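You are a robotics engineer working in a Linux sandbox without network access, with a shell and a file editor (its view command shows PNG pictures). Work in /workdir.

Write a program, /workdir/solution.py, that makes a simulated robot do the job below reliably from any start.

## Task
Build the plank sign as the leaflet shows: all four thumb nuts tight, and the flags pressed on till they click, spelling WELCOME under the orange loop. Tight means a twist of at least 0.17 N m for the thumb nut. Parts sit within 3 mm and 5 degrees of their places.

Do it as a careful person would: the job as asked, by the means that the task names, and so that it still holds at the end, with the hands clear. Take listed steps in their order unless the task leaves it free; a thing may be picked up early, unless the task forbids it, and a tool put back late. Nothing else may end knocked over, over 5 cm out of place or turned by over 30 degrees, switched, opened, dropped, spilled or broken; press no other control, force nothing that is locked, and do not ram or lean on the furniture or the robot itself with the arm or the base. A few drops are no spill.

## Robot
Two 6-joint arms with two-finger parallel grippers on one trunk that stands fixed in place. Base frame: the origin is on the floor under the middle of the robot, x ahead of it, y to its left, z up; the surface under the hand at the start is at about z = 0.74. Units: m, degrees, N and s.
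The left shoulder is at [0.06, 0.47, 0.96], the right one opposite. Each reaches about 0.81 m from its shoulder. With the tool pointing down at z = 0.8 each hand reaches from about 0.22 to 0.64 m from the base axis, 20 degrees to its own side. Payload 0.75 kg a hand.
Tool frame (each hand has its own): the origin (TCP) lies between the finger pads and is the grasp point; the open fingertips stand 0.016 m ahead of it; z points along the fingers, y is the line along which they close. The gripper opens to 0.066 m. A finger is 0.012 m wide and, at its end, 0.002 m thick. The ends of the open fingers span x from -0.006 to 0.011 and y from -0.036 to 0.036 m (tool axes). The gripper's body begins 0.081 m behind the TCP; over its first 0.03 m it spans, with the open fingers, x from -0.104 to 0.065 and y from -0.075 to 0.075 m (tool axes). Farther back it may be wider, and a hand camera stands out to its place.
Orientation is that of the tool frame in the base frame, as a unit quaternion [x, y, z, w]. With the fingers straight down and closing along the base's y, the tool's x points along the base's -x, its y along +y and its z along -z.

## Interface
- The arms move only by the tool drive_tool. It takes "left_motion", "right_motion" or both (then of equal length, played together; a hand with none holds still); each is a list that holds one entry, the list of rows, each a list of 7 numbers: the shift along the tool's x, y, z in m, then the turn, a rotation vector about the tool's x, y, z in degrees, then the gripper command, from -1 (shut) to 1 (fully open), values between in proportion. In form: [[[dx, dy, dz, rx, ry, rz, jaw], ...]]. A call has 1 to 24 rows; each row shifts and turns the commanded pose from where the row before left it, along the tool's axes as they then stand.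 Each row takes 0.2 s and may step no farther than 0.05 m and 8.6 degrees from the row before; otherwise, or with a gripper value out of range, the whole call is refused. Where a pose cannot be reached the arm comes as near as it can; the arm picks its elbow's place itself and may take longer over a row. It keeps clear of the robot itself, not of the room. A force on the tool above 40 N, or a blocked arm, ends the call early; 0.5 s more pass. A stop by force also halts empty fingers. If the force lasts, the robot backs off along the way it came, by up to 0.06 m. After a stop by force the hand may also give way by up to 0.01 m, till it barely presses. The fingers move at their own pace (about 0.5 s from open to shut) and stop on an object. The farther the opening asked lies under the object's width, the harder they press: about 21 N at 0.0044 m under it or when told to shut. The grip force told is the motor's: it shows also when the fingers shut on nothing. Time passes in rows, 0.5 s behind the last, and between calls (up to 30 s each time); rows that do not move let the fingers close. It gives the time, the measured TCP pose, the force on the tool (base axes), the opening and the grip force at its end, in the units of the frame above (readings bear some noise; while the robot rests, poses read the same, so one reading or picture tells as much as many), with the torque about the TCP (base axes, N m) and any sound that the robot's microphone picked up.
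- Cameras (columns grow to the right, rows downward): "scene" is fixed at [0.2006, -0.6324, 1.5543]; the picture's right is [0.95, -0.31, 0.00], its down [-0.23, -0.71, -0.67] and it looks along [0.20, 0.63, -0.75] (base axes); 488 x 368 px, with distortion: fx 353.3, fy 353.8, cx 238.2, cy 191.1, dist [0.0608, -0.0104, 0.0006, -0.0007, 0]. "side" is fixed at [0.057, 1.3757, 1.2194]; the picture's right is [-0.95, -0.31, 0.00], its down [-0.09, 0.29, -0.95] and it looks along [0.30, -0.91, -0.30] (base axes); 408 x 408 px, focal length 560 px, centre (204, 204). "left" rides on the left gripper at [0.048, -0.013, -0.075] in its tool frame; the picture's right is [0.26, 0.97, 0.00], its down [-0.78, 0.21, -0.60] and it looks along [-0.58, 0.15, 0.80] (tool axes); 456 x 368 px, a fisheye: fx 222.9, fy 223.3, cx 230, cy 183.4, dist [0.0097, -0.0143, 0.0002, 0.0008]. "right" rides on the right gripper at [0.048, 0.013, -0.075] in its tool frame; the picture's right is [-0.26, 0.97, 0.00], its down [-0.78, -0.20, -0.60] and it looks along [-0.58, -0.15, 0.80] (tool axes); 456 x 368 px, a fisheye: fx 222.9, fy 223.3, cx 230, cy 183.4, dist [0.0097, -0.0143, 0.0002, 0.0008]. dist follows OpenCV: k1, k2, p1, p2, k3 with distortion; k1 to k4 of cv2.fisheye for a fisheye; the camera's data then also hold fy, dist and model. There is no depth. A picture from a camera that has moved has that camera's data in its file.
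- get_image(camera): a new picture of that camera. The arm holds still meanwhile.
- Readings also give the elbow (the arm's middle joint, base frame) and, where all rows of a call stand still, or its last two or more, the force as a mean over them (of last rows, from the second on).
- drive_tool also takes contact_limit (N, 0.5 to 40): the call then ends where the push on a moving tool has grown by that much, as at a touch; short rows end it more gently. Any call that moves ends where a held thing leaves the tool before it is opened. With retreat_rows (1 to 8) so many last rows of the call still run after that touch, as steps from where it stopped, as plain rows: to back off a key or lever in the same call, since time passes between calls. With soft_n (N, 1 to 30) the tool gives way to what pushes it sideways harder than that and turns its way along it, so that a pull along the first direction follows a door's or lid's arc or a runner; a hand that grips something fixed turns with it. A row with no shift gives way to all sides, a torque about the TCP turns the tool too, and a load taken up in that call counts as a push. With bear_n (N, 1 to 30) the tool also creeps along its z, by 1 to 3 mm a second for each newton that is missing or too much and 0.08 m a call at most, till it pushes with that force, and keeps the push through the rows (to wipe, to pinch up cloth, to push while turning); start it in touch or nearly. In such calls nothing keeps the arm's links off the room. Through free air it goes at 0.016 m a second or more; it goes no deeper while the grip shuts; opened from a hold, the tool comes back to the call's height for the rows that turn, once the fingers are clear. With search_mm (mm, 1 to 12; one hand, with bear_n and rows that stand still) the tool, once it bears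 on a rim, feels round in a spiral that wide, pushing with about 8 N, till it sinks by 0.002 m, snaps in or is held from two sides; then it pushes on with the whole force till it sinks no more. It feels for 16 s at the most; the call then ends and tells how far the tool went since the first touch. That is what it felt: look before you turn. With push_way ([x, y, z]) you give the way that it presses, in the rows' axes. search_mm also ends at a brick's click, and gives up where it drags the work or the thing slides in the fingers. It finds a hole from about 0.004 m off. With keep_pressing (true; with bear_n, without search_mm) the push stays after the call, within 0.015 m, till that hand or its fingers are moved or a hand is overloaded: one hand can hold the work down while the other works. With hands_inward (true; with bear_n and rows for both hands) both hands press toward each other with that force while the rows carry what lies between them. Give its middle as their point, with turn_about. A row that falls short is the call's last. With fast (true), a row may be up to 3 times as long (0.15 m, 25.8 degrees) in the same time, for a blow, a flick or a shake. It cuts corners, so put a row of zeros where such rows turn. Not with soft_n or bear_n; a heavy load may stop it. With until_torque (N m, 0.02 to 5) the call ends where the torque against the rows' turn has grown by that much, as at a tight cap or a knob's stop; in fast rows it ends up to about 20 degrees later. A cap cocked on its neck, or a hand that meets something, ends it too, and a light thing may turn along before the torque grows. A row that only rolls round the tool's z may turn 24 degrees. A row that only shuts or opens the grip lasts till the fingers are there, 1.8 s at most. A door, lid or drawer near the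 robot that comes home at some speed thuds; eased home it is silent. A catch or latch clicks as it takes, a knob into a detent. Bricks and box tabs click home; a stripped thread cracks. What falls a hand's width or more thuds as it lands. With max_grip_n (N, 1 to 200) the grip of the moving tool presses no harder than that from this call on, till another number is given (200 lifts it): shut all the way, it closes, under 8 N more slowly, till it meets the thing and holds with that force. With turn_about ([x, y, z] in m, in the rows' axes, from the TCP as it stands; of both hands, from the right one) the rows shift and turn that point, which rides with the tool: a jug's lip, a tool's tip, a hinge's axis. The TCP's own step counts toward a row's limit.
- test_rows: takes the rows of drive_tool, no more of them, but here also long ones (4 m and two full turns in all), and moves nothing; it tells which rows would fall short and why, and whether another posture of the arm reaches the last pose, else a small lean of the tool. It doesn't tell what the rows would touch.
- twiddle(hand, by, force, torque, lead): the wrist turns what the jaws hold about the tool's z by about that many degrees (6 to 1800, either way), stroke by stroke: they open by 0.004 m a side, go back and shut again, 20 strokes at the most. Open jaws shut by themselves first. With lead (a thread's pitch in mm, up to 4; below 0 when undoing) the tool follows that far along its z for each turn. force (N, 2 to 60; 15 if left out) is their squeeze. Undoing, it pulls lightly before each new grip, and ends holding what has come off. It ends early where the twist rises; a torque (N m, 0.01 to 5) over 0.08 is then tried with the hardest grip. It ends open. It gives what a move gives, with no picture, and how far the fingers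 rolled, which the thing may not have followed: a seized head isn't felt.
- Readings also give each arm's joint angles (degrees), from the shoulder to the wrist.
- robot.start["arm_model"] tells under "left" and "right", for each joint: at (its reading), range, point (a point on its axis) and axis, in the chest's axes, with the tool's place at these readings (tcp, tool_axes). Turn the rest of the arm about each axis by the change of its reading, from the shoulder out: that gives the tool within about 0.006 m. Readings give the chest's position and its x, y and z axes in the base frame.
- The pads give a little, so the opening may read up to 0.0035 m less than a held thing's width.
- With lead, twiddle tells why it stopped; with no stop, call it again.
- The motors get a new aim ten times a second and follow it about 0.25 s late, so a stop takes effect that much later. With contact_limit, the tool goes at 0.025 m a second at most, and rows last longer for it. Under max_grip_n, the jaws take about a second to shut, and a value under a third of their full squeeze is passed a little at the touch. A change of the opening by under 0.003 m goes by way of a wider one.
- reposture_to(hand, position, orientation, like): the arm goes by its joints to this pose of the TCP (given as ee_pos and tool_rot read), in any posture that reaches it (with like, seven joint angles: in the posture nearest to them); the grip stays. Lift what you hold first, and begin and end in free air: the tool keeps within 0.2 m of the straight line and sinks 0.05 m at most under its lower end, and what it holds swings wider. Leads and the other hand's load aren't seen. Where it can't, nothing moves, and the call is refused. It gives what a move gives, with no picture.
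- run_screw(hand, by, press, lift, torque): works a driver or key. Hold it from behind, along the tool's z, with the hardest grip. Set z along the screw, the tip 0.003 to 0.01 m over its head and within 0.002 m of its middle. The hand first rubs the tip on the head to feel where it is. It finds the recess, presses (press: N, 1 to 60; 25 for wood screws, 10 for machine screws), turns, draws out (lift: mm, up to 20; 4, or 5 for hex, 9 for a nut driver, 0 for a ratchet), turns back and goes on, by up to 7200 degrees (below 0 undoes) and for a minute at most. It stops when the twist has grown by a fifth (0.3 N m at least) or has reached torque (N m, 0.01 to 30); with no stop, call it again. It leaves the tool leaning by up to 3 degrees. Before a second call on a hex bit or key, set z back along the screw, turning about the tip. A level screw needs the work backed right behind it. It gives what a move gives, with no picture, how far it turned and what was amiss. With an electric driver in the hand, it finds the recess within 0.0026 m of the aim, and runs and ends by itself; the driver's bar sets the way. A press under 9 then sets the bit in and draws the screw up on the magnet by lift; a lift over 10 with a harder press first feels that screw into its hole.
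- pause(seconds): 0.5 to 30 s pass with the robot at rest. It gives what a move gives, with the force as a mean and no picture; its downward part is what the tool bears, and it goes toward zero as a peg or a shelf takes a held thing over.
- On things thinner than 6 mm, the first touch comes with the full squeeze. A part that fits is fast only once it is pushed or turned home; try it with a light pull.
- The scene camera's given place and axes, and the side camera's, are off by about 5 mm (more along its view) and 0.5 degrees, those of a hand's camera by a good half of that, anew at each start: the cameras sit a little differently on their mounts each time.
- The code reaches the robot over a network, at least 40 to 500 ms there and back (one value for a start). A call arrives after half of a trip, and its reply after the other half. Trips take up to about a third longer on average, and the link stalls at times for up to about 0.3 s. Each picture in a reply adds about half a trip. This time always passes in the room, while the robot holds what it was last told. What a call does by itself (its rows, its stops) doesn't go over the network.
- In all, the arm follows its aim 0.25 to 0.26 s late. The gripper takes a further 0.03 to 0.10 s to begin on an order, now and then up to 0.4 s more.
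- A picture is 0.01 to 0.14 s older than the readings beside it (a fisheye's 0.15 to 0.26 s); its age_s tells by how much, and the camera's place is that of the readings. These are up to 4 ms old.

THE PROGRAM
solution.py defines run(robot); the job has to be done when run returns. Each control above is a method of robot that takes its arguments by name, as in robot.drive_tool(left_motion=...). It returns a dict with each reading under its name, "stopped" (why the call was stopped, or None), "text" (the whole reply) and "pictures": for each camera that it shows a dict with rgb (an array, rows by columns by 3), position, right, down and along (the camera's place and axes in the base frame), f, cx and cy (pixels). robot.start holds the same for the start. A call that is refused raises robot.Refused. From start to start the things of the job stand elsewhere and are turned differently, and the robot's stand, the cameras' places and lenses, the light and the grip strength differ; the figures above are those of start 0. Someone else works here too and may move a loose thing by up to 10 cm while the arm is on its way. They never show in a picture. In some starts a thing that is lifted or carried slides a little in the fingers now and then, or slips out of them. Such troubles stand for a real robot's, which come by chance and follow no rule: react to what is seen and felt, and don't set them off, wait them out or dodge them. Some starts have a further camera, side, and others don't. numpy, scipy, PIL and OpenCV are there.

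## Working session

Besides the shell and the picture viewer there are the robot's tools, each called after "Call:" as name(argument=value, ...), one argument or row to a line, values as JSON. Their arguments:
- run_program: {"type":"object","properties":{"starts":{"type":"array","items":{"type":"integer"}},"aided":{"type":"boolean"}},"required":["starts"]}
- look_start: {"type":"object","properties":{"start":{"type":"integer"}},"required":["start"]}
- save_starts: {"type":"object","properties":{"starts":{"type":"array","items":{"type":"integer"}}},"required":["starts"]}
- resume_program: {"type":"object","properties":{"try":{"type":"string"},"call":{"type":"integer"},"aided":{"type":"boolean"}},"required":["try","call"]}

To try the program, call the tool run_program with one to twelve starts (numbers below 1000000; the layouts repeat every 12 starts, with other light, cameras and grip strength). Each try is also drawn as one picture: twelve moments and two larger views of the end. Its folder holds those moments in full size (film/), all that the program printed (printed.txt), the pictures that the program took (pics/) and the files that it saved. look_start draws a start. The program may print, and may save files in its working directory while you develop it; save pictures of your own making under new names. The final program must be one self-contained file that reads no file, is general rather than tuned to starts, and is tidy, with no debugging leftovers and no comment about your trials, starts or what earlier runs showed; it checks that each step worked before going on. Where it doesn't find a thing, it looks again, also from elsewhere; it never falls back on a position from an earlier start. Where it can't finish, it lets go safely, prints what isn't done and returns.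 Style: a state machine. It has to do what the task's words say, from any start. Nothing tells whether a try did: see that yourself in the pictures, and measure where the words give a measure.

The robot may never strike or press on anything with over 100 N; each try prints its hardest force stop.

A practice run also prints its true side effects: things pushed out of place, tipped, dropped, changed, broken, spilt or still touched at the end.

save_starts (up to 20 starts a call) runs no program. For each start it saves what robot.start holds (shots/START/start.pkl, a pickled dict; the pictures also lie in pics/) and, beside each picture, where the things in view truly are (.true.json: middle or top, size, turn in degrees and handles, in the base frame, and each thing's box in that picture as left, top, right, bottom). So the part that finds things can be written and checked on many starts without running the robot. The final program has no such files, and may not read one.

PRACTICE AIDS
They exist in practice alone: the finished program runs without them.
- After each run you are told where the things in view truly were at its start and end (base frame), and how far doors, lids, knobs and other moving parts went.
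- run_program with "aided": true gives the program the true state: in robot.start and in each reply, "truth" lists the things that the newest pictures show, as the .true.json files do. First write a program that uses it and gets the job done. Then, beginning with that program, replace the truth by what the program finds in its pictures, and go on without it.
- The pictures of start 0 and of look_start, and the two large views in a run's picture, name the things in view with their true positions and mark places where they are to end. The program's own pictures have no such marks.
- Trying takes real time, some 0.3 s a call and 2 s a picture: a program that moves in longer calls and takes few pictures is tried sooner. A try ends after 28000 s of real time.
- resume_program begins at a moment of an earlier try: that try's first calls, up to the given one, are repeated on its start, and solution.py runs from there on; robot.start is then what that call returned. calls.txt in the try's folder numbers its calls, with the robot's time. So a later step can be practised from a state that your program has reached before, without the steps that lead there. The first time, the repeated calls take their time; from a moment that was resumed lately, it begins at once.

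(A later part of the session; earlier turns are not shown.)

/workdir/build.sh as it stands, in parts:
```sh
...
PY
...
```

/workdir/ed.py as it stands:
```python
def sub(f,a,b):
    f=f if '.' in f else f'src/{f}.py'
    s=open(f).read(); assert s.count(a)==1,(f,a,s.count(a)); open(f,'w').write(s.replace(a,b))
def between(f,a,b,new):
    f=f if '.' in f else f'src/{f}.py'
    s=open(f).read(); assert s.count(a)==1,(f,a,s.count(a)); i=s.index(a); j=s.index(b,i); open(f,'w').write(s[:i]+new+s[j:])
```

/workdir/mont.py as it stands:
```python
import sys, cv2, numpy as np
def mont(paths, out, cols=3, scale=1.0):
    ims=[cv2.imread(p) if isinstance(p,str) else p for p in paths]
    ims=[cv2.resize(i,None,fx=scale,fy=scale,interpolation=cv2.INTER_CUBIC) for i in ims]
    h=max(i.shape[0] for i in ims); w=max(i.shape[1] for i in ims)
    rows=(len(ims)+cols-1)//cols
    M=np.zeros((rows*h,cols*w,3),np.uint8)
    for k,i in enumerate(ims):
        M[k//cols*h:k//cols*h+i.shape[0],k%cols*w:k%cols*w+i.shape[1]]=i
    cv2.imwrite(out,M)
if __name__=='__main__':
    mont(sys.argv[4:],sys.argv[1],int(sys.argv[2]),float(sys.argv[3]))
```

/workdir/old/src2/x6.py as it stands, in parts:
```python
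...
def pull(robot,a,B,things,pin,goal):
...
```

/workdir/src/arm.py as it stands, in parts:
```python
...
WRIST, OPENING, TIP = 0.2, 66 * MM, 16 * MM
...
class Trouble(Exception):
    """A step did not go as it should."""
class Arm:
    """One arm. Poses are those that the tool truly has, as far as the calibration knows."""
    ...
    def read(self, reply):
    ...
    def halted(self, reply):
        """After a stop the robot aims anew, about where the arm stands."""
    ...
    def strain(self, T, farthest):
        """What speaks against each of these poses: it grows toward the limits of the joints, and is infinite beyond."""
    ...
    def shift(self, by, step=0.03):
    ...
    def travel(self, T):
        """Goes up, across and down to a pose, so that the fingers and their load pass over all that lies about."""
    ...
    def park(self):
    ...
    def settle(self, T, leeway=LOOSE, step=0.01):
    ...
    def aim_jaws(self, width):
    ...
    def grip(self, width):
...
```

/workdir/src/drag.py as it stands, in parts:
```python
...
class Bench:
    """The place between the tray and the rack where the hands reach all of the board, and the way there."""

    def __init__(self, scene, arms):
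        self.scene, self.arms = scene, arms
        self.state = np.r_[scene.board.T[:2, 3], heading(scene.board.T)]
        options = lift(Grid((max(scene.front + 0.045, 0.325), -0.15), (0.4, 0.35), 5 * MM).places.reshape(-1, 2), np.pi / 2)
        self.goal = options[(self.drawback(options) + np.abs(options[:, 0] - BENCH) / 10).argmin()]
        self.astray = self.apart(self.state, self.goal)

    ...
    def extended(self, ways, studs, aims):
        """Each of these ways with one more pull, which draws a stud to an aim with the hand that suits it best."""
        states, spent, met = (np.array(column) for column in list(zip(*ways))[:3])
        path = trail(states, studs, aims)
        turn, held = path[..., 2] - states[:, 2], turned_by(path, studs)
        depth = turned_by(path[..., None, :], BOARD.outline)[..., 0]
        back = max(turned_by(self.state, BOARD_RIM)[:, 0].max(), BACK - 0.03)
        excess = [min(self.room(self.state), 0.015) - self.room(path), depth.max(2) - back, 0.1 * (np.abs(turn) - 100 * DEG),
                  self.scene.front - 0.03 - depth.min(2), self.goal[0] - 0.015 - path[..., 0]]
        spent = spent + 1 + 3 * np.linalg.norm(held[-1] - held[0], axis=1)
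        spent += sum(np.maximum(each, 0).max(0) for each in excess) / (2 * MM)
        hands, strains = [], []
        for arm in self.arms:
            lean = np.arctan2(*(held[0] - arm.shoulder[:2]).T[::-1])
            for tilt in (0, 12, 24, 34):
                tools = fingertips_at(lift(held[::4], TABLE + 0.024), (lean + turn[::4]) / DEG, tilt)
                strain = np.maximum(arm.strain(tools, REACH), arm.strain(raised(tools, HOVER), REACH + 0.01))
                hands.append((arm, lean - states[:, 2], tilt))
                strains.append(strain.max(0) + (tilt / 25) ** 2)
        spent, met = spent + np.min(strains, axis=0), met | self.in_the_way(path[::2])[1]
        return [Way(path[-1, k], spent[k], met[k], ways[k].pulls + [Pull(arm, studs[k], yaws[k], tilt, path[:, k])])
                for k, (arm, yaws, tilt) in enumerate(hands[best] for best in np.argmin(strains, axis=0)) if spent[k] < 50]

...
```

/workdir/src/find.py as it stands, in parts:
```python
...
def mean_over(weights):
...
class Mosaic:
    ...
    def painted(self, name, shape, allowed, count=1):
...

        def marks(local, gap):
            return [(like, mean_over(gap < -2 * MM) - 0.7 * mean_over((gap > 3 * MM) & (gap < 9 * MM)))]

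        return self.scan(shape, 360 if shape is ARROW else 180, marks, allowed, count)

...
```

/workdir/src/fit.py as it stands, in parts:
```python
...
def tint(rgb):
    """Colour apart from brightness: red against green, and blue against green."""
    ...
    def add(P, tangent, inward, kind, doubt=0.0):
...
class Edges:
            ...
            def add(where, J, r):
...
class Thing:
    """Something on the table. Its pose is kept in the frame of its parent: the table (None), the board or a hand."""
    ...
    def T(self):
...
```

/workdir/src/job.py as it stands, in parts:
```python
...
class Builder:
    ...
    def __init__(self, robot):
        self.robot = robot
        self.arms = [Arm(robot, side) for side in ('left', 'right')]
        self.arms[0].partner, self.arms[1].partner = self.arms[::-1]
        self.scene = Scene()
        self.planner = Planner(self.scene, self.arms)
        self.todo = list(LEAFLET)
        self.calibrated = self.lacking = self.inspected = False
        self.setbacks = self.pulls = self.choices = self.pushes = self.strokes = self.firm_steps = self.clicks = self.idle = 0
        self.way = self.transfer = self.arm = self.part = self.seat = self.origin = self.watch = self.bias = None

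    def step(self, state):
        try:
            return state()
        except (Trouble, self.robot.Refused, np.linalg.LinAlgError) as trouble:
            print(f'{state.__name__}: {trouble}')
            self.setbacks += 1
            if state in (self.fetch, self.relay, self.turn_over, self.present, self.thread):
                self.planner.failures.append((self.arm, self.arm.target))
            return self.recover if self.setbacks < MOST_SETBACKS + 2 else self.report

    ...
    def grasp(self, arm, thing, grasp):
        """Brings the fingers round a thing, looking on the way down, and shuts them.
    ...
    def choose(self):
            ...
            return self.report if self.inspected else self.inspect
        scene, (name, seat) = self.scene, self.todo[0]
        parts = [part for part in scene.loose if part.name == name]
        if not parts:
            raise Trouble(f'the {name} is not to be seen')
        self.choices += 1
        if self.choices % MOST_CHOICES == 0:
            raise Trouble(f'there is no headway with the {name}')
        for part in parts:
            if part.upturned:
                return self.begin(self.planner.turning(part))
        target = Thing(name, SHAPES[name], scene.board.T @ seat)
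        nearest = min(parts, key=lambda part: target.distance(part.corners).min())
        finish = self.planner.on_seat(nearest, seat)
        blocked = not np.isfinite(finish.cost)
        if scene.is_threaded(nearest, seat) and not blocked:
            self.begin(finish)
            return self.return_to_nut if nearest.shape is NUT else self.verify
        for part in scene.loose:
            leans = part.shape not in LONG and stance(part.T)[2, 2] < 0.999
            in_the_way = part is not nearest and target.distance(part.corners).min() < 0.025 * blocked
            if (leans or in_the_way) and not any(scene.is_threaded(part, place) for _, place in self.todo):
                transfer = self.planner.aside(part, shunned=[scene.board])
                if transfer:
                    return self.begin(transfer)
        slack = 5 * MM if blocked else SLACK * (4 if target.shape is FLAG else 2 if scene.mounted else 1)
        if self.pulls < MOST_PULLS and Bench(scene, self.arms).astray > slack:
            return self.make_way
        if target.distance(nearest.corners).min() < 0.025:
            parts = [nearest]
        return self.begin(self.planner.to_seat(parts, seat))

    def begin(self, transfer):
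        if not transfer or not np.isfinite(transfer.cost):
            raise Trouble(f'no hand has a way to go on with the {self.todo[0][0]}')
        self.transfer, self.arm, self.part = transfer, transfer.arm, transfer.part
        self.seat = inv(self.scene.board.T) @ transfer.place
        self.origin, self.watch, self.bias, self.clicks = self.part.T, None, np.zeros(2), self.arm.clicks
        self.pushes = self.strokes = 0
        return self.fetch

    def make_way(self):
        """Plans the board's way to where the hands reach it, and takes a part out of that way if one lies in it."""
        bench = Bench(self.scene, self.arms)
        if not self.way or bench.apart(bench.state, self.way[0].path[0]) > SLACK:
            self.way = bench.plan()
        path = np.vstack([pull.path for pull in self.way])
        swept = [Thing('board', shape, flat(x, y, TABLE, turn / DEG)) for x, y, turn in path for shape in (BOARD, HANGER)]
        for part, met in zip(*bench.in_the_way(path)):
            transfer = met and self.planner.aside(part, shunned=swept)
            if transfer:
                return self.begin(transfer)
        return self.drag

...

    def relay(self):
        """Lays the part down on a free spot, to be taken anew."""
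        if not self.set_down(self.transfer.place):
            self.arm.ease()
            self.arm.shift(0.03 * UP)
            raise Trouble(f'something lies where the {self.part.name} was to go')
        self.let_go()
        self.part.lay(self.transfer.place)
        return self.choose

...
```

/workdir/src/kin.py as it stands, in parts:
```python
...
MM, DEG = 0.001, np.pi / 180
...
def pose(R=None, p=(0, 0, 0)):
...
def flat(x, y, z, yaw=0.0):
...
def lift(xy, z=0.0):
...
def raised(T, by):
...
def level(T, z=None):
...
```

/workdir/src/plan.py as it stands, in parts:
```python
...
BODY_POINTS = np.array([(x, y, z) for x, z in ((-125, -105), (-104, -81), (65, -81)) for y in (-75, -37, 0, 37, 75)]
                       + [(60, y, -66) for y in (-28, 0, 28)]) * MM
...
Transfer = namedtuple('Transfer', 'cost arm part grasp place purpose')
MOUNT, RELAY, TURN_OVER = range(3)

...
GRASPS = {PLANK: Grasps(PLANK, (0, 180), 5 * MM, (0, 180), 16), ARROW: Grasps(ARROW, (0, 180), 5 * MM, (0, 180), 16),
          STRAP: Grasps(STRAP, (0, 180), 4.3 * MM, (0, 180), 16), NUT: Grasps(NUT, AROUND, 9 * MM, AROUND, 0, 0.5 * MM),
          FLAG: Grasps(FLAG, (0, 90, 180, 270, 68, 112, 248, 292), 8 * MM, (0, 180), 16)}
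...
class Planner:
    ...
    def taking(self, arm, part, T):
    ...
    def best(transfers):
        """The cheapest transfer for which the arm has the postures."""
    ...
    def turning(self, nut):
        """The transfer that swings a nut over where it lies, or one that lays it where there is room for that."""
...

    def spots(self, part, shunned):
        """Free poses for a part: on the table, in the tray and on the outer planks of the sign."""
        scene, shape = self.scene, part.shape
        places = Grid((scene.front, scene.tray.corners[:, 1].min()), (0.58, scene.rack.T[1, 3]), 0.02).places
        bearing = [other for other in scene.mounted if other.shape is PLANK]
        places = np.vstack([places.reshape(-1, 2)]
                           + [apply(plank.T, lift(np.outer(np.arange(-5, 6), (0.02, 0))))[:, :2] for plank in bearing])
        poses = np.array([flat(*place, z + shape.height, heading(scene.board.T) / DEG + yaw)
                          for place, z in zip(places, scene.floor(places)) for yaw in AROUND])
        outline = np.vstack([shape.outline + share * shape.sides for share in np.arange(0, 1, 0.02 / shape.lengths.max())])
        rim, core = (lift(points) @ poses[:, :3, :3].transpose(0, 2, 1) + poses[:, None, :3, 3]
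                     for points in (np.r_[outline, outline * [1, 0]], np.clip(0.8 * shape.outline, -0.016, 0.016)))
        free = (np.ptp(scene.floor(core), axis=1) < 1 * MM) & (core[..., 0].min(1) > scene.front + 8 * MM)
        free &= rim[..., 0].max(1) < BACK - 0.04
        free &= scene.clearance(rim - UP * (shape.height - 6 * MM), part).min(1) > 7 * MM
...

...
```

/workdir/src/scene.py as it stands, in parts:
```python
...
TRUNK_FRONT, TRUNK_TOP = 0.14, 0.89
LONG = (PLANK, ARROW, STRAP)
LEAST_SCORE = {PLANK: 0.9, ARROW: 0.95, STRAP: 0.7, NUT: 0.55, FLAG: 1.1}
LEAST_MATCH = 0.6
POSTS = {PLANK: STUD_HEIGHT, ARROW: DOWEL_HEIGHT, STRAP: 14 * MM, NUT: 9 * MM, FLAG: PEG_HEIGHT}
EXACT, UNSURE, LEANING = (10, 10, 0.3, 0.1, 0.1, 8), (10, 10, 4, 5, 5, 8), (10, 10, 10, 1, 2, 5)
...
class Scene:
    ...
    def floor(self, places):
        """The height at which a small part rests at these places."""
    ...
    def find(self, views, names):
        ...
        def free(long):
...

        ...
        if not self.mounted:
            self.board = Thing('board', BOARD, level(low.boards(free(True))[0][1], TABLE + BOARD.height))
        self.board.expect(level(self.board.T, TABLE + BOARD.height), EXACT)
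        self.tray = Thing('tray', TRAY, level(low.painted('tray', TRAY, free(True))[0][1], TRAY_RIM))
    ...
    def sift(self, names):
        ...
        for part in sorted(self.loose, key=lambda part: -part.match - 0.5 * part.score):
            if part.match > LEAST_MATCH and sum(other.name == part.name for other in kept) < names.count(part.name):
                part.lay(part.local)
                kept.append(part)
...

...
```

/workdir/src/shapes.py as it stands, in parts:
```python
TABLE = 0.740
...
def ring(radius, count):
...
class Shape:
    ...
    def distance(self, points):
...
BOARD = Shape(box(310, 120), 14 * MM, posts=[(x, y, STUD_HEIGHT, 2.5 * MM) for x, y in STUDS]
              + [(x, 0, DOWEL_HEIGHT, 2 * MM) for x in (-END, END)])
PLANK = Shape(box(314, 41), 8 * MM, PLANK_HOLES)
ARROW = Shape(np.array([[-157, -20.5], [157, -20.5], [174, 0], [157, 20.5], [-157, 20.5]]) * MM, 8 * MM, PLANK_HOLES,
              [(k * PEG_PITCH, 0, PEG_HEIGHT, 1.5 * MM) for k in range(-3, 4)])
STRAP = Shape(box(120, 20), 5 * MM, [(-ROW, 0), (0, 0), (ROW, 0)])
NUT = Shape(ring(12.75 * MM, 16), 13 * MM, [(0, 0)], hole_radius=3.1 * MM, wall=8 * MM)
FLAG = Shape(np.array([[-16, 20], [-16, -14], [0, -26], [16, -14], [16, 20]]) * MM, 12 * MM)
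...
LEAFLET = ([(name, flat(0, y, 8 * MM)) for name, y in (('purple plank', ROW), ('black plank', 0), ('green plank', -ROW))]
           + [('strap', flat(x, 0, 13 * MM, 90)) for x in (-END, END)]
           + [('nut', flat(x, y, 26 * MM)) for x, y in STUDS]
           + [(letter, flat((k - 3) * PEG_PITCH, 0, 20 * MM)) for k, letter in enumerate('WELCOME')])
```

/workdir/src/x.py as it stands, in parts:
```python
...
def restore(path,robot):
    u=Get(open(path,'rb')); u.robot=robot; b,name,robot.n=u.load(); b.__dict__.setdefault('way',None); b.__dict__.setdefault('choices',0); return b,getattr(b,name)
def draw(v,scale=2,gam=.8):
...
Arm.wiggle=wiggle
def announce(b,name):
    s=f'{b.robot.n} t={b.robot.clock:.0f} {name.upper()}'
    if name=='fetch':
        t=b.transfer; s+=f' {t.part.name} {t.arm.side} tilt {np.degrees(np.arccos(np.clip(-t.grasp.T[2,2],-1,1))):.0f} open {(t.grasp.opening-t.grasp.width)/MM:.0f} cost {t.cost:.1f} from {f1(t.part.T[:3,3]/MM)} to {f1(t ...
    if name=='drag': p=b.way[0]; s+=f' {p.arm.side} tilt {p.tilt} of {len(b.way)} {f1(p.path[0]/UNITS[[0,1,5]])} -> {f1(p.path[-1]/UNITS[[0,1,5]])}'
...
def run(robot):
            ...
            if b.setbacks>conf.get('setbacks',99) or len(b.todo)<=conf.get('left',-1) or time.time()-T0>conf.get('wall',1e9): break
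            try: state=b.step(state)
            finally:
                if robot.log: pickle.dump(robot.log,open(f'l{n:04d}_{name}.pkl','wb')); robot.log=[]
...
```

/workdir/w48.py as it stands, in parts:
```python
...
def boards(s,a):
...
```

```bash
cd /workdir; python3 - <<'EOF'
from ed import *
# board search
sub('scene',"""            self.board = Thing('board', BOARD, level(low.boards(free(True))[0][1], TABLE + BOARD.height))
""","""            as_before = self.board is not None and self.board.distance(places) < 0
            self.board = Thing('board', BOARD, level(low.boards(free(True) | as_before)[0][1], TABLE + BOARD.height))
""")
# nuts by colour
sub('find',"""        def marks(local, gap):
            radius = np.linalg.norm(local, axis=2)
            return [(np.minimum(self.dark, 0.15), 2 * (mean_over(radius < 2.5 * MM) - mean_over(np.abs(gap + 6 * MM) < 2 * MM)))]
""","""        dark, brass = np.minimum(self.dark, 0.15), np.minimum(-self.tint[..., 1], 0.5)

        def marks(local, gap):
            hole, face = mean_over(np.linalg.norm(local, axis=2) < 2.5 * MM), mean_over(np.abs(gap + 6 * MM) < 2 * MM)
            return [(dark, 2 * (hole - face)), (brass, 0.3 * face)]
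""")
sub('scene',"""LEAST_SCORE = {PLANK: 0.9, ARROW: 0.95, STRAP: 0.7, NUT: 0.55, FLAG: 1.1}
LEAST_MATCH = 0.6
""","""LEAST_SCORE = {PLANK: 0.9, ARROW: 0.95, STRAP: 0.7, NUT: 0.6, FLAG: 1.1}
LEAST_MATCH = {PLANK: 0.6, ARROW: 0.6, STRAP: 0.6, NUT: 0.35, FLAG: 0.6}
""")
sub('scene',"""            if part.match > LEAST_MATCH and sum(other.name == part.name for other in kept) < names.count(part.name):
""","""            needed = sum(other.name == part.name for other in kept) < names.count(part.name)
            if needed and part.match > LEAST_MATCH[part.shape]:
""")
# drag: trunk and failures
sub('drag',"""    def __init__(self, scene, arms):
        self.scene, self.arms = scene, arms
""","""    def __init__(self, planner):
        scene = self.scene = planner.scene
        self.arms, self.failures = planner.arms, planner.failures
""")
sub('drag',"""            for tilt in (0, 12, 24, 34):
""","""            failed = sum(np.linalg.norm(held[0] - T[:2, 3], axis=1) < 0.03 for other, T in self.failures if other is arm)
            for tilt in (0, 12, 24, 34):
""")
sub('drag',"""                hands.append((arm, lean - states[:, 2], tilt))
                strains.append(strain.max(0) + (tilt / 25) ** 2)
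""","""                strain[tools[..., 0, 3] + (tools[..., 0, :3] @ BODY_POINTS.T).min(-1) < TRUNK_FRONT + 0.01] = np.inf
                hands.append((arm, lean - states[:, 2], tilt))
                strains.append(strain.max(0) + (tilt / 25) ** 2 + 2 * failed)
""")
s=open('src/job.py').read().replace('Bench(self.scene, self.arms)','Bench(self.planner)').replace('Bench(scene, self.arms)','Bench(self.planner)'); open('src/job.py','w').write(s)
sub('job',"""            if state in (self.fetch, self.relay, self.turn_over, self.present, self.thread):
                self.planner.failures.append((self.arm, self.arm.target))
""","""            if state in (self.drag, self.fetch, self.topple, self.relay, self.turn_over, self.present, self.thread):
                self.planner.failures.append((self.arm, self.arm.target))
            if state == self.fetch:
                self.missed.append(self.origin)
""")
sub('job',"""        arm, grasp = pull.arm, Bench(self.planner).grasp(pull)
        self.pulls += 1
""","""        arm, grasp = pull.arm, Bench(self.planner).grasp(pull)
        self.arm, self.pulls = arm, self.pulls + 1
""")
sub('job',"self.todo = list(LEAFLET)\n","self.todo, self.missed = list(LEAFLET), []\n")
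sub('job',"""        for part in parts:
            if part.upturned:
                return self.begin(self.planner.turning(part))
""","""        for part in parts:
            if part.upturned:
                return self.begin(self.planner.turning(part))
            if part.shape is NUT and part.match < 0.8 and any(part.distance(T[:3, 3]) < 0 for T in self.missed):
                return self.begin(self.planner.toppling(part))
""")
sub('job',"""        self.pushes = self.strokes = 0
        return self.fetch
""","""        self.pushes = self.strokes = 0
        return self.topple if transfer.purpose == TOPPLE else self.fetch
""")
sub('job',"""    def relay(self):
""","""    def topple(self):
        \"\"\"Strokes the shut fingertips across a nut that cannot be taken, as it may stand on its rim.\"\"\"
        arm, start = self.arm, self.transfer.place
        self.missed = []
        arm.partner.park()
        arm.aim_jaws(0)
        arm.travel(raised(start, 0.02) @ self.transfer.grasp.T)
        arm.settle(start @ self.transfer.grasp.T)
        arm.shift(1.5 * lift((self.part.T - start)[:2, 3]), 3 * MM)
        return self.recover

    def relay(self):
""")
sub('plan',"MOUNT, RELAY, TURN_OVER = range(3)","MOUNT, RELAY, TURN_OVER, TOPPLE = range(4)")
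sub('plan',"""    def spots(self, part, shunned):
""","""    def toppling(self, nut):
        \"\"\"Where to begin a stroke across a nut, higher than it is when it lies flat; chance helps to pick the direction.\"\"\"
        transfers, over = [], flat(*nut.T[:2, 3], self.scene.floor(nut.T[:3, 3]) + 2 * NUT.height)
        for way in lift(ring(0.026, 8)):
            ends = [pose(None, share * way) @ over for share in (1, -0.5)]
            for arm in self.arms:
                costs = sum(self.taking(arm, nut, T) for T in ends) / 2 + 5 * np.random.rand()
                transfers.append(Transfer(costs.min(), arm, nut, GRASPS[NUT].all[costs.argmin()], ends[0], TOPPLE))
        return self.best(transfers)

    def spots(self, part, shunned):
""")
sub('x','["mount","relay","relay turn"]','["mount","relay","relay turn","topple"]')
sub('x',"b.__dict__.setdefault('choices',0);","b.__dict__.setdefault('choices',0); b.__dict__.setdefault('missed',[]);")
EOF
./build.sh; cat dev.py | head -20; cat mock.py | head -60; grep -n "def stance" -A8 src/kin.py; grep -n "def lift" -A6 src/kin.py; wc -l /tmp/nutstats.txt
```

```text
import pickle,sys,glob,time,os
for f in os.environ.get('SRC','kin shapes cam fit arm calib find scene plan drag job').split():
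    if os.path.exists(f'/workdir/src/{f}.py'): exec(compile(open(f'/workdir/src/{f}.py').read(),f'src/{f}.py','exec'))
from mont import mont
np.set_printoptions(precision=2,suppress=True,linewidth=200)
SC=np.array([MM]*3+[DEG]*3)
def draw(v,scale=2,gam=.8):
    im=np.ascontiguousarray(((v.rgb.clip(0,255)[:,:,::-1]/255)**gam*255*(0.55+0.45*v.clear[...,None])).astype(np.uint8)); im=cv2.resize(im,None,fx=scale,fy=scale,interpolation=cv2.INTER_CUBIC)
    for g in getattr(v,'groups',[]):
        u=v.project(apply(inv(v.T)@g.thing.seen_in(v),g.P))
        for p,h in zip((u+.5)*scale-.5,g.hit): cv2.circle(im,(int(p[0]*16),int(p[1]*16)),12,(255,255,0) if h else (0,0,255),-1,cv2.LINE_AA,4)
    return im
def true_poses(truth):
    out=[]
    for t in truth:
        n=t['name']; x,y,z=t['centre']; yaw=t['yaw']; top=t['foot_top_z'][1]
        if 'board' in n: T=flat(x,y,.754,yaw)@pose(None,(0,-.0205,0)); s=BOARD
        elif 'black' in n: T=flat(x,y,z if t['tilt'] else top-.0075,yaw)@pose(None,(-.0085,0,0)); s=ARROW
        elif 'plank' in n: T=flat(x,y,top,yaw); s=PLANK
        elif 'strap' in n: T=flat(x,y,top,yaw+90); s=STRAP
exec(open('cases.py').read())
class Fake(Builder):
    def say(s,x): s.out.append(x)
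    def make_way(s):
        w=s.way; t=time.time(); r=Builder.make_way(s)
        if s.way is not w: s.say(f'plan{len(s.way)}:{time.time()-t:.0f}s')
        return r
    def drag(s):
        p=s.way.pop(0); arm=p.arm; b=s.scene.board; s.pulls+=1; g=Bench(s.scene,s.arms).grasp(p)
        path=trail(np.r_[b.T[:2,3],heading(b.T)][None],p.stud,turned_by(p.path[-1],p.stud))[:,0]; s.paths.append(path)
        ok=all(arm.posture(flat(x,y,.754,t/DEG)@g.T) is not None for x,y,t in path) and arm.posture(raised(b.T,HOVER)@g.T) is not None
        x,y,t=path[-1]+rng.normal(size=3)*[.003,.003,.02]; b.lay(flat(x,y,.754,t/DEG))
        s.say(f'pull{arm.side[0]}{tilt(g):.0f}{"" if ok else "BAD"}(r{Bench(s.scene,s.arms).room(path).min()/MM:.0f}>{x/MM:.0f},{y/MM:.0f},{t/DEG:.0f})'); return s.choose
    def fetch(s):
        t=s.transfer; p=s.part; s.n+=1
        if s.n>60: s.say('LOOP'); return None
        g=t.grasp; flags=('' if g.opening-g.width>.0155 else 'n' if g.depth>.0041 else 's')
        if t.cost>9 or flags or t.purpose or FULL: s.say(f'{p.name[:2]}{"=" if t.purpose==MOUNT else ">"}{s.arm.side[0]}{tilt(g):.0f}{flags}:{t.cost:.0f}')
        if t.purpose==MOUNT: s.scene.mount(p,s.seat,FITTINGS[p.shape].on_seat); s.todo.pop(0); s.pulls,s.choices,s.way=0,0,None
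        else: p.lay(t.place); s.spots.append(Thing(p.name,p.shape,t.place))
        return s.choose if len(s.todo)>LEFT else None
    def inspect(s): return None
    def recover(s): s.say('FAIL'); return None
def tilt(g): return np.degrees(np.arccos(np.clip(-g.T[2,2],-1,1)))
rng=np.random.default_rng(); LEFT=int(os.environ.get('LEFT',0)); FULL=os.environ.get('FULL')
def picture(b,first):
    im=np.full((330,620,3),255,np.uint8); px=lambda p:(np.stack([330-p[...,1]*450,(0.85-p[...,0])*450],-1)).round().astype(np.int32)
    for t,c in [(t,(0,0,0)) for t in first+[b.scene.tray,b.scene.rack]]+[(Thing('',BOARD,flat(x,y,0,a/DEG)),(230,200,160)) for p in b.paths for x,y,a in p[3::3]]+[(b.scene.board,(200,0,0))]+[(t,(0,0,255)) for t in b.spots]:
        cv2.polylines(im,[px(apply(t.T,lift(t.shape.outline)))],True,c,1)
    return im
def load(s):
    b,_=restore(sorted(glob.glob(f'runs/03[135]_start{s}/c*_choose.pkl'))[0],Spy(Tape([]))); b.__class__=Fake; b.out=[]; b.paths=[]; b.spots=[]; b.n=0; return b
if __name__=='__main__':
  for s in sys.argv[1:]:
    b=load(s); first=[Thing(t.name,t.shape,t.T) for t in b.scene.things]; t0=time.time(); st=b.choose
    while st: st=b.step(st)
    print(s,f'{time.time()-t0:.0f}s',b.n,' '.join(b.out),flush=True); cv2.imwrite(f'v/p{s}.png',picture(b,first))
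71:def stance(T):
72-    """A pose made level, unless it clearly leans."""
73-    return T if T[2, 2] < np.cos(6 * DEG) else level(T)
74-
75-
76-def down(p, yaw=0.0, pitch=0.0):
77-    """The pose, or the poses, of a tool that points down, turned about the vertical and pitched forward."""
78-    yaw, pitch = np.broadcast_arrays(np.radians(yaw), np.radians(pitch))
79-    ahead, left = (np.stack([np.cos(turn), np.sin(turn), 0 * turn], -1) for turn in (yaw, yaw + np.pi / 2))
58:def lift(xy, z=0.0):
59-    xy = np.asarray(xy, float)
60-    return np.concatenate([xy, np.broadcast_to(z, xy.shape[:-1])[..., None]], -1)
61-
62-
63-def raised(T, by):
64-    return pose(None, UP * by) @ T
21 /tmp/nutstats.txt
```

```bash
cd /workdir; pkill -f w47.py; sed -i 's/Bench(s.scene,s.arms)/Bench(s.planner)/g; s/runs\/03\[135\]_start/runs\/0[34][1357]_start/' mock.py; export OMP_NUM_THREADS=1; (LEFT=15 python3 mock.py 83 83 83 79 80 86 84 > /tmp/m1.txt 2>&1 & LEFT=15 python3 mock.py 78 81 82 85 87 64 65 > /tmp/m2.txt 2>&1; wait); cat /tmp/m1.txt /tmp/m2.txt | cut -c1-330; grep -c . /tmp/nutstats.txt
```

```text
83 7s 2 plan3:7s C>r0:4 pulll34(r32>488,63,16) pullr24(r23>460,-14,45) pulll12(r-9>343,-22,93)
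83 13s 3 plan4:8s L>r8:4 C>r0:4 pulll0(r20>407,51,-0) pullr0(r26>434,-26,29) pullr0(r17>482,-19,46) pulll34(r-4>343,-27,87)
83 10s 2 plan5:7s C>r0:4 pulll0(r18>425,49,-2) pulll0(r19>400,51,-1) pullr0(r22>406,10,15) pullr0(r29>488,1,41) pulll12(r-5>350,-25,95) plan1:2s pullr0(r7>337,-28,91)
79 20s 6 plan3:6s L>r8:5 W>r31:8 C>r16:5 E>r0:4 nu>r0:4 pulll0(r26>445,120,-144) pulll0(r33>486,124,-136) pulll0(r17>361,92,-90)
80 7s 2 plan4:7s O>r0:4 pulll0(r73>421,27,-168) pullr0(r29>415,-22,-144) pullr0(r30>445,-5,-138) pulll12(r15>321,14,-89)
86 14s 3 plan5:8s O>r0:4 nu>r0:4 pullr0(r37>383,-63,19) pulll24(r26>413,8,30) pullr0(r27>412,2,31) pullr0(r23>437,-15,45) pulll12(r-1>321,-12,91)
84 12s 3 plan2:7s W>l16:5 nu>r8:4 pulll12(r29>393,153,-113) pulll0(r21>325,138,-89)
78 16s 4 plan2:8s nu>r0:4 nu>r0:4 nu>r24:6 pullr12(r16>424,121,-108) pulll0(r14>356,92,-91)
81 12s 3 plan2:7s E>r16:5 nu>r0:4 pulll0(r18>415,112,-70) pullr12(r22>364,91,-91)
82 20s 5 plan2:7s M>r0:4 O>r8:5 nu>l0:4 nu>r0:4 pullr0(r27>377,7,-111) pulll0(r24>333,34,-92)
85 13s 3 plan2:7s M>r0:4 nu>r8:5 pullr0(r10>389,-33,-110) pulll0(r11>331,-1,-88)
87 16s 4 plan2:7s M>r8:5 nu>l24:6 nu>r0:4 pulll0(r19>415,95,-67) pullr12(r17>360,90,-91)
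64 12s 3 plan2:7s C>r0:4 nu>r8:5 pullr12(r16>442,59,-125) pulll0(r20>362,46,-91)
65 3s 1 plan2:3s pulll12(r27>458,60,62) pulll12(r24>368,48,92)
29
```

```bash
cd /workdir; python3 mont.py /tmp/a.png 2 1.3 v/p83.png v/p86.png; cat /tmp/nutstats.txt | tail -8; grep -h "DRAG" runs/037_start59/out.txt runs/043_start86/out.txt | cut -c1-120
```

```text
043_start82 0 s1.15 [274.8 -149.6] tint -0.03 -0.30 TRUE 0
043_start82 0 s1.14 [394.8 -316.0] tint -0.06 -0.07 TRUE 0
043_start82 0 s1.11 [454.0 -312.8] tint 0.06 -0.57 TRUE 0
043_start82 0 s1.10 [284.4 82.4] tint -0.08 -0.14 TRUE 0
043_start82 0 s0.53 [511.6 301.6] tint -0.06 0.06 false
043_start82 0 s0.51 [574.0 373.6] tint -0.04 0.05 false
043_start82 0 s0.51 [604.4 -151.2] tint 0.33 -0.36 false
043_start82 0 s0.50 [700.4 -445.6] tint 0.08 0.76 false
56 t=120 DRAG left tilt 34 of 3 [481.9 24.3 1.2] -> [423.8 29.3 12.9]
77 t=154 DRAG right tilt 0 of 2 [423.8 29.3 12.9] -> [483.6 6.5 36.8]
92 t=181 DRAG left tilt 24 of 1 [483.6 6.5 36.8] -> [340.0 -26.8 88.0]
65 t=158 DRAG left tilt 0 of 5 [450.8 29.5 -7.8] -> [386.3 -12.7 15.8]
83 t=192 DRAG right tilt 0 of 4 [386.3 -12.7 15.8] -> [445.8 -12.1 31.9]
96 t=219 DRAG right tilt 0 of 3 [445.8 -12.1 31.9] -> [468.0 21.7 28.8]
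107 t=239 DRAG left tilt 24 of 2 [468.0 21.7 28.8] -> [317.2 -1.7 79.6]
124 t=278 DRAG right tilt 0 of 1 [317.2 -1.7 79.6] -> [331.9 -12.2 87.2]
136 t=301 DRAG left tilt 0 of 1 [333.3 -12.7 86.9] -> [327.9 -11.9 89.1]
```

View /tmp/a.png

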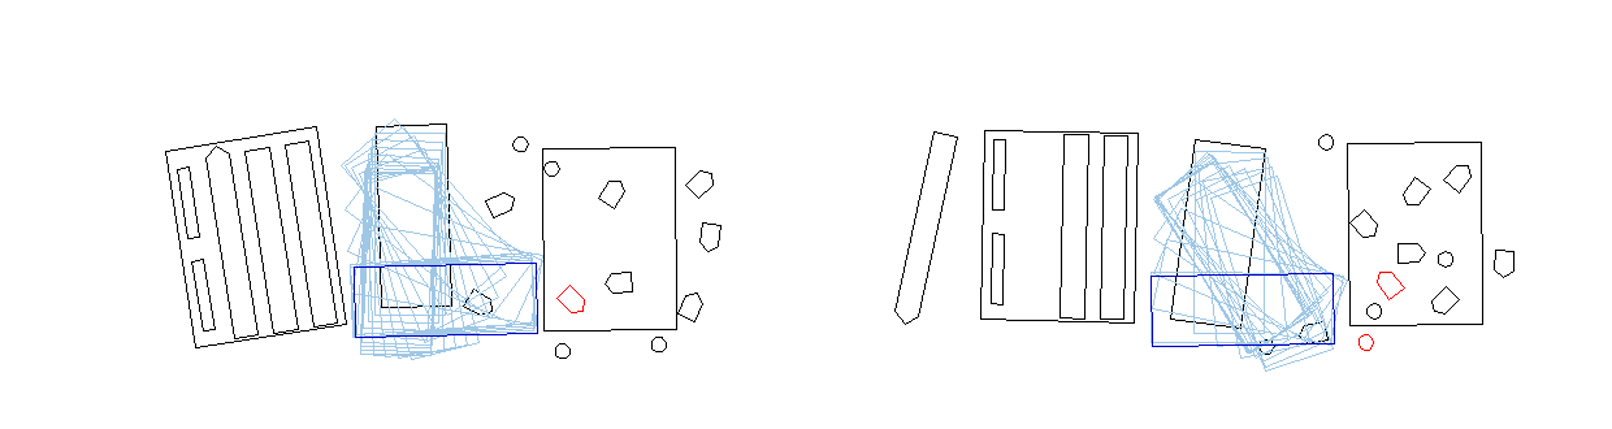

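```bash
cd /workdir; for f in runs/0[34][1357]_*/out.txt; do awk -v f=${f:5:11} '/ FETCH /{p=$4} /^[a-z_]+: .*held thing left/{print f,p,$1,$5}' $f; done | awk '{print $2,$3}' | sort | uniq -c; python3 - <<'EOF'
from ed import *
sub('find',"np.minimum(-self.tint[..., 1], 0.5)","np.minimum(-self.tint[..., 1] - np.abs(self.tint[..., 0]), 0.5)")
sub('x',"def announce(b,name):","""DROP=[False]
_drive=Arm.drive
def drive(a,rows):
    if DROP[0] and a.held and len(rows)>6:
        DROP[0]=False; k=np.random.randint(3,len(rows)-1); jaw=float(np.clip(2*(a.width+3*MM)/OPENING-1,-1,1))
        _drive(a,rows[:k]+[r[:6]+[jaw] for r in rows[k:k+3]]); a.grip(0); a.halted(a.reply); a.partner.halted(a.reply)
        raise Trouble(f'practice drop in row {k} of {len(rows)}')
    _drive(a,rows)
Arm.drive=drive
def announce(b,name):""")
sub('x',"""            try: state=b.step(state)
""","""            done=b.__dict__.setdefault('dropped',set())
            DROP[0]=name in('present','relay') and b.part.shape is not FLAG and len(b.todo) not in done and np.random.rand()<conf.get('drop',{}).get(b.part.name.split()[-1],0)*(b.part.name==b.todo[0][0])
            if DROP[0]: done.add(len(b.todo))
            try: state=b.step(state)
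""")
EOF
echo '{"setbacks":12,"wall":1000,"left":9,"drop":{"plank":0.4,"strap":0.35,"nut":0.8}}' > v/conf.json; ./build.sh x
```

```text
      2 black present:
      1 green present:
      3 green thread:
      8 nut present:
      4 nut relay:
      1 nut turn_over:
      6 purple present:
```

```bash
cd /workdir; python3 - <<'EOF'
from ed import *
sub('x',"setdefault('dropped',set())","setdefault('dropped',[])")
sub('x',"len(b.todo) not in done and","done.count(len(b.todo))<(3 if b.part.shape is NUT else 1) and")
sub('x',"done.add(len(b.todo))","done.append(len(b.todo))")
EOF
echo '{"setbacks":14,"wall":1000,"left":10,"drop":{"plank":0.5,"nut":0.9}}' > v/conf.json; ./build.sh x
```

```text
(no output)
```

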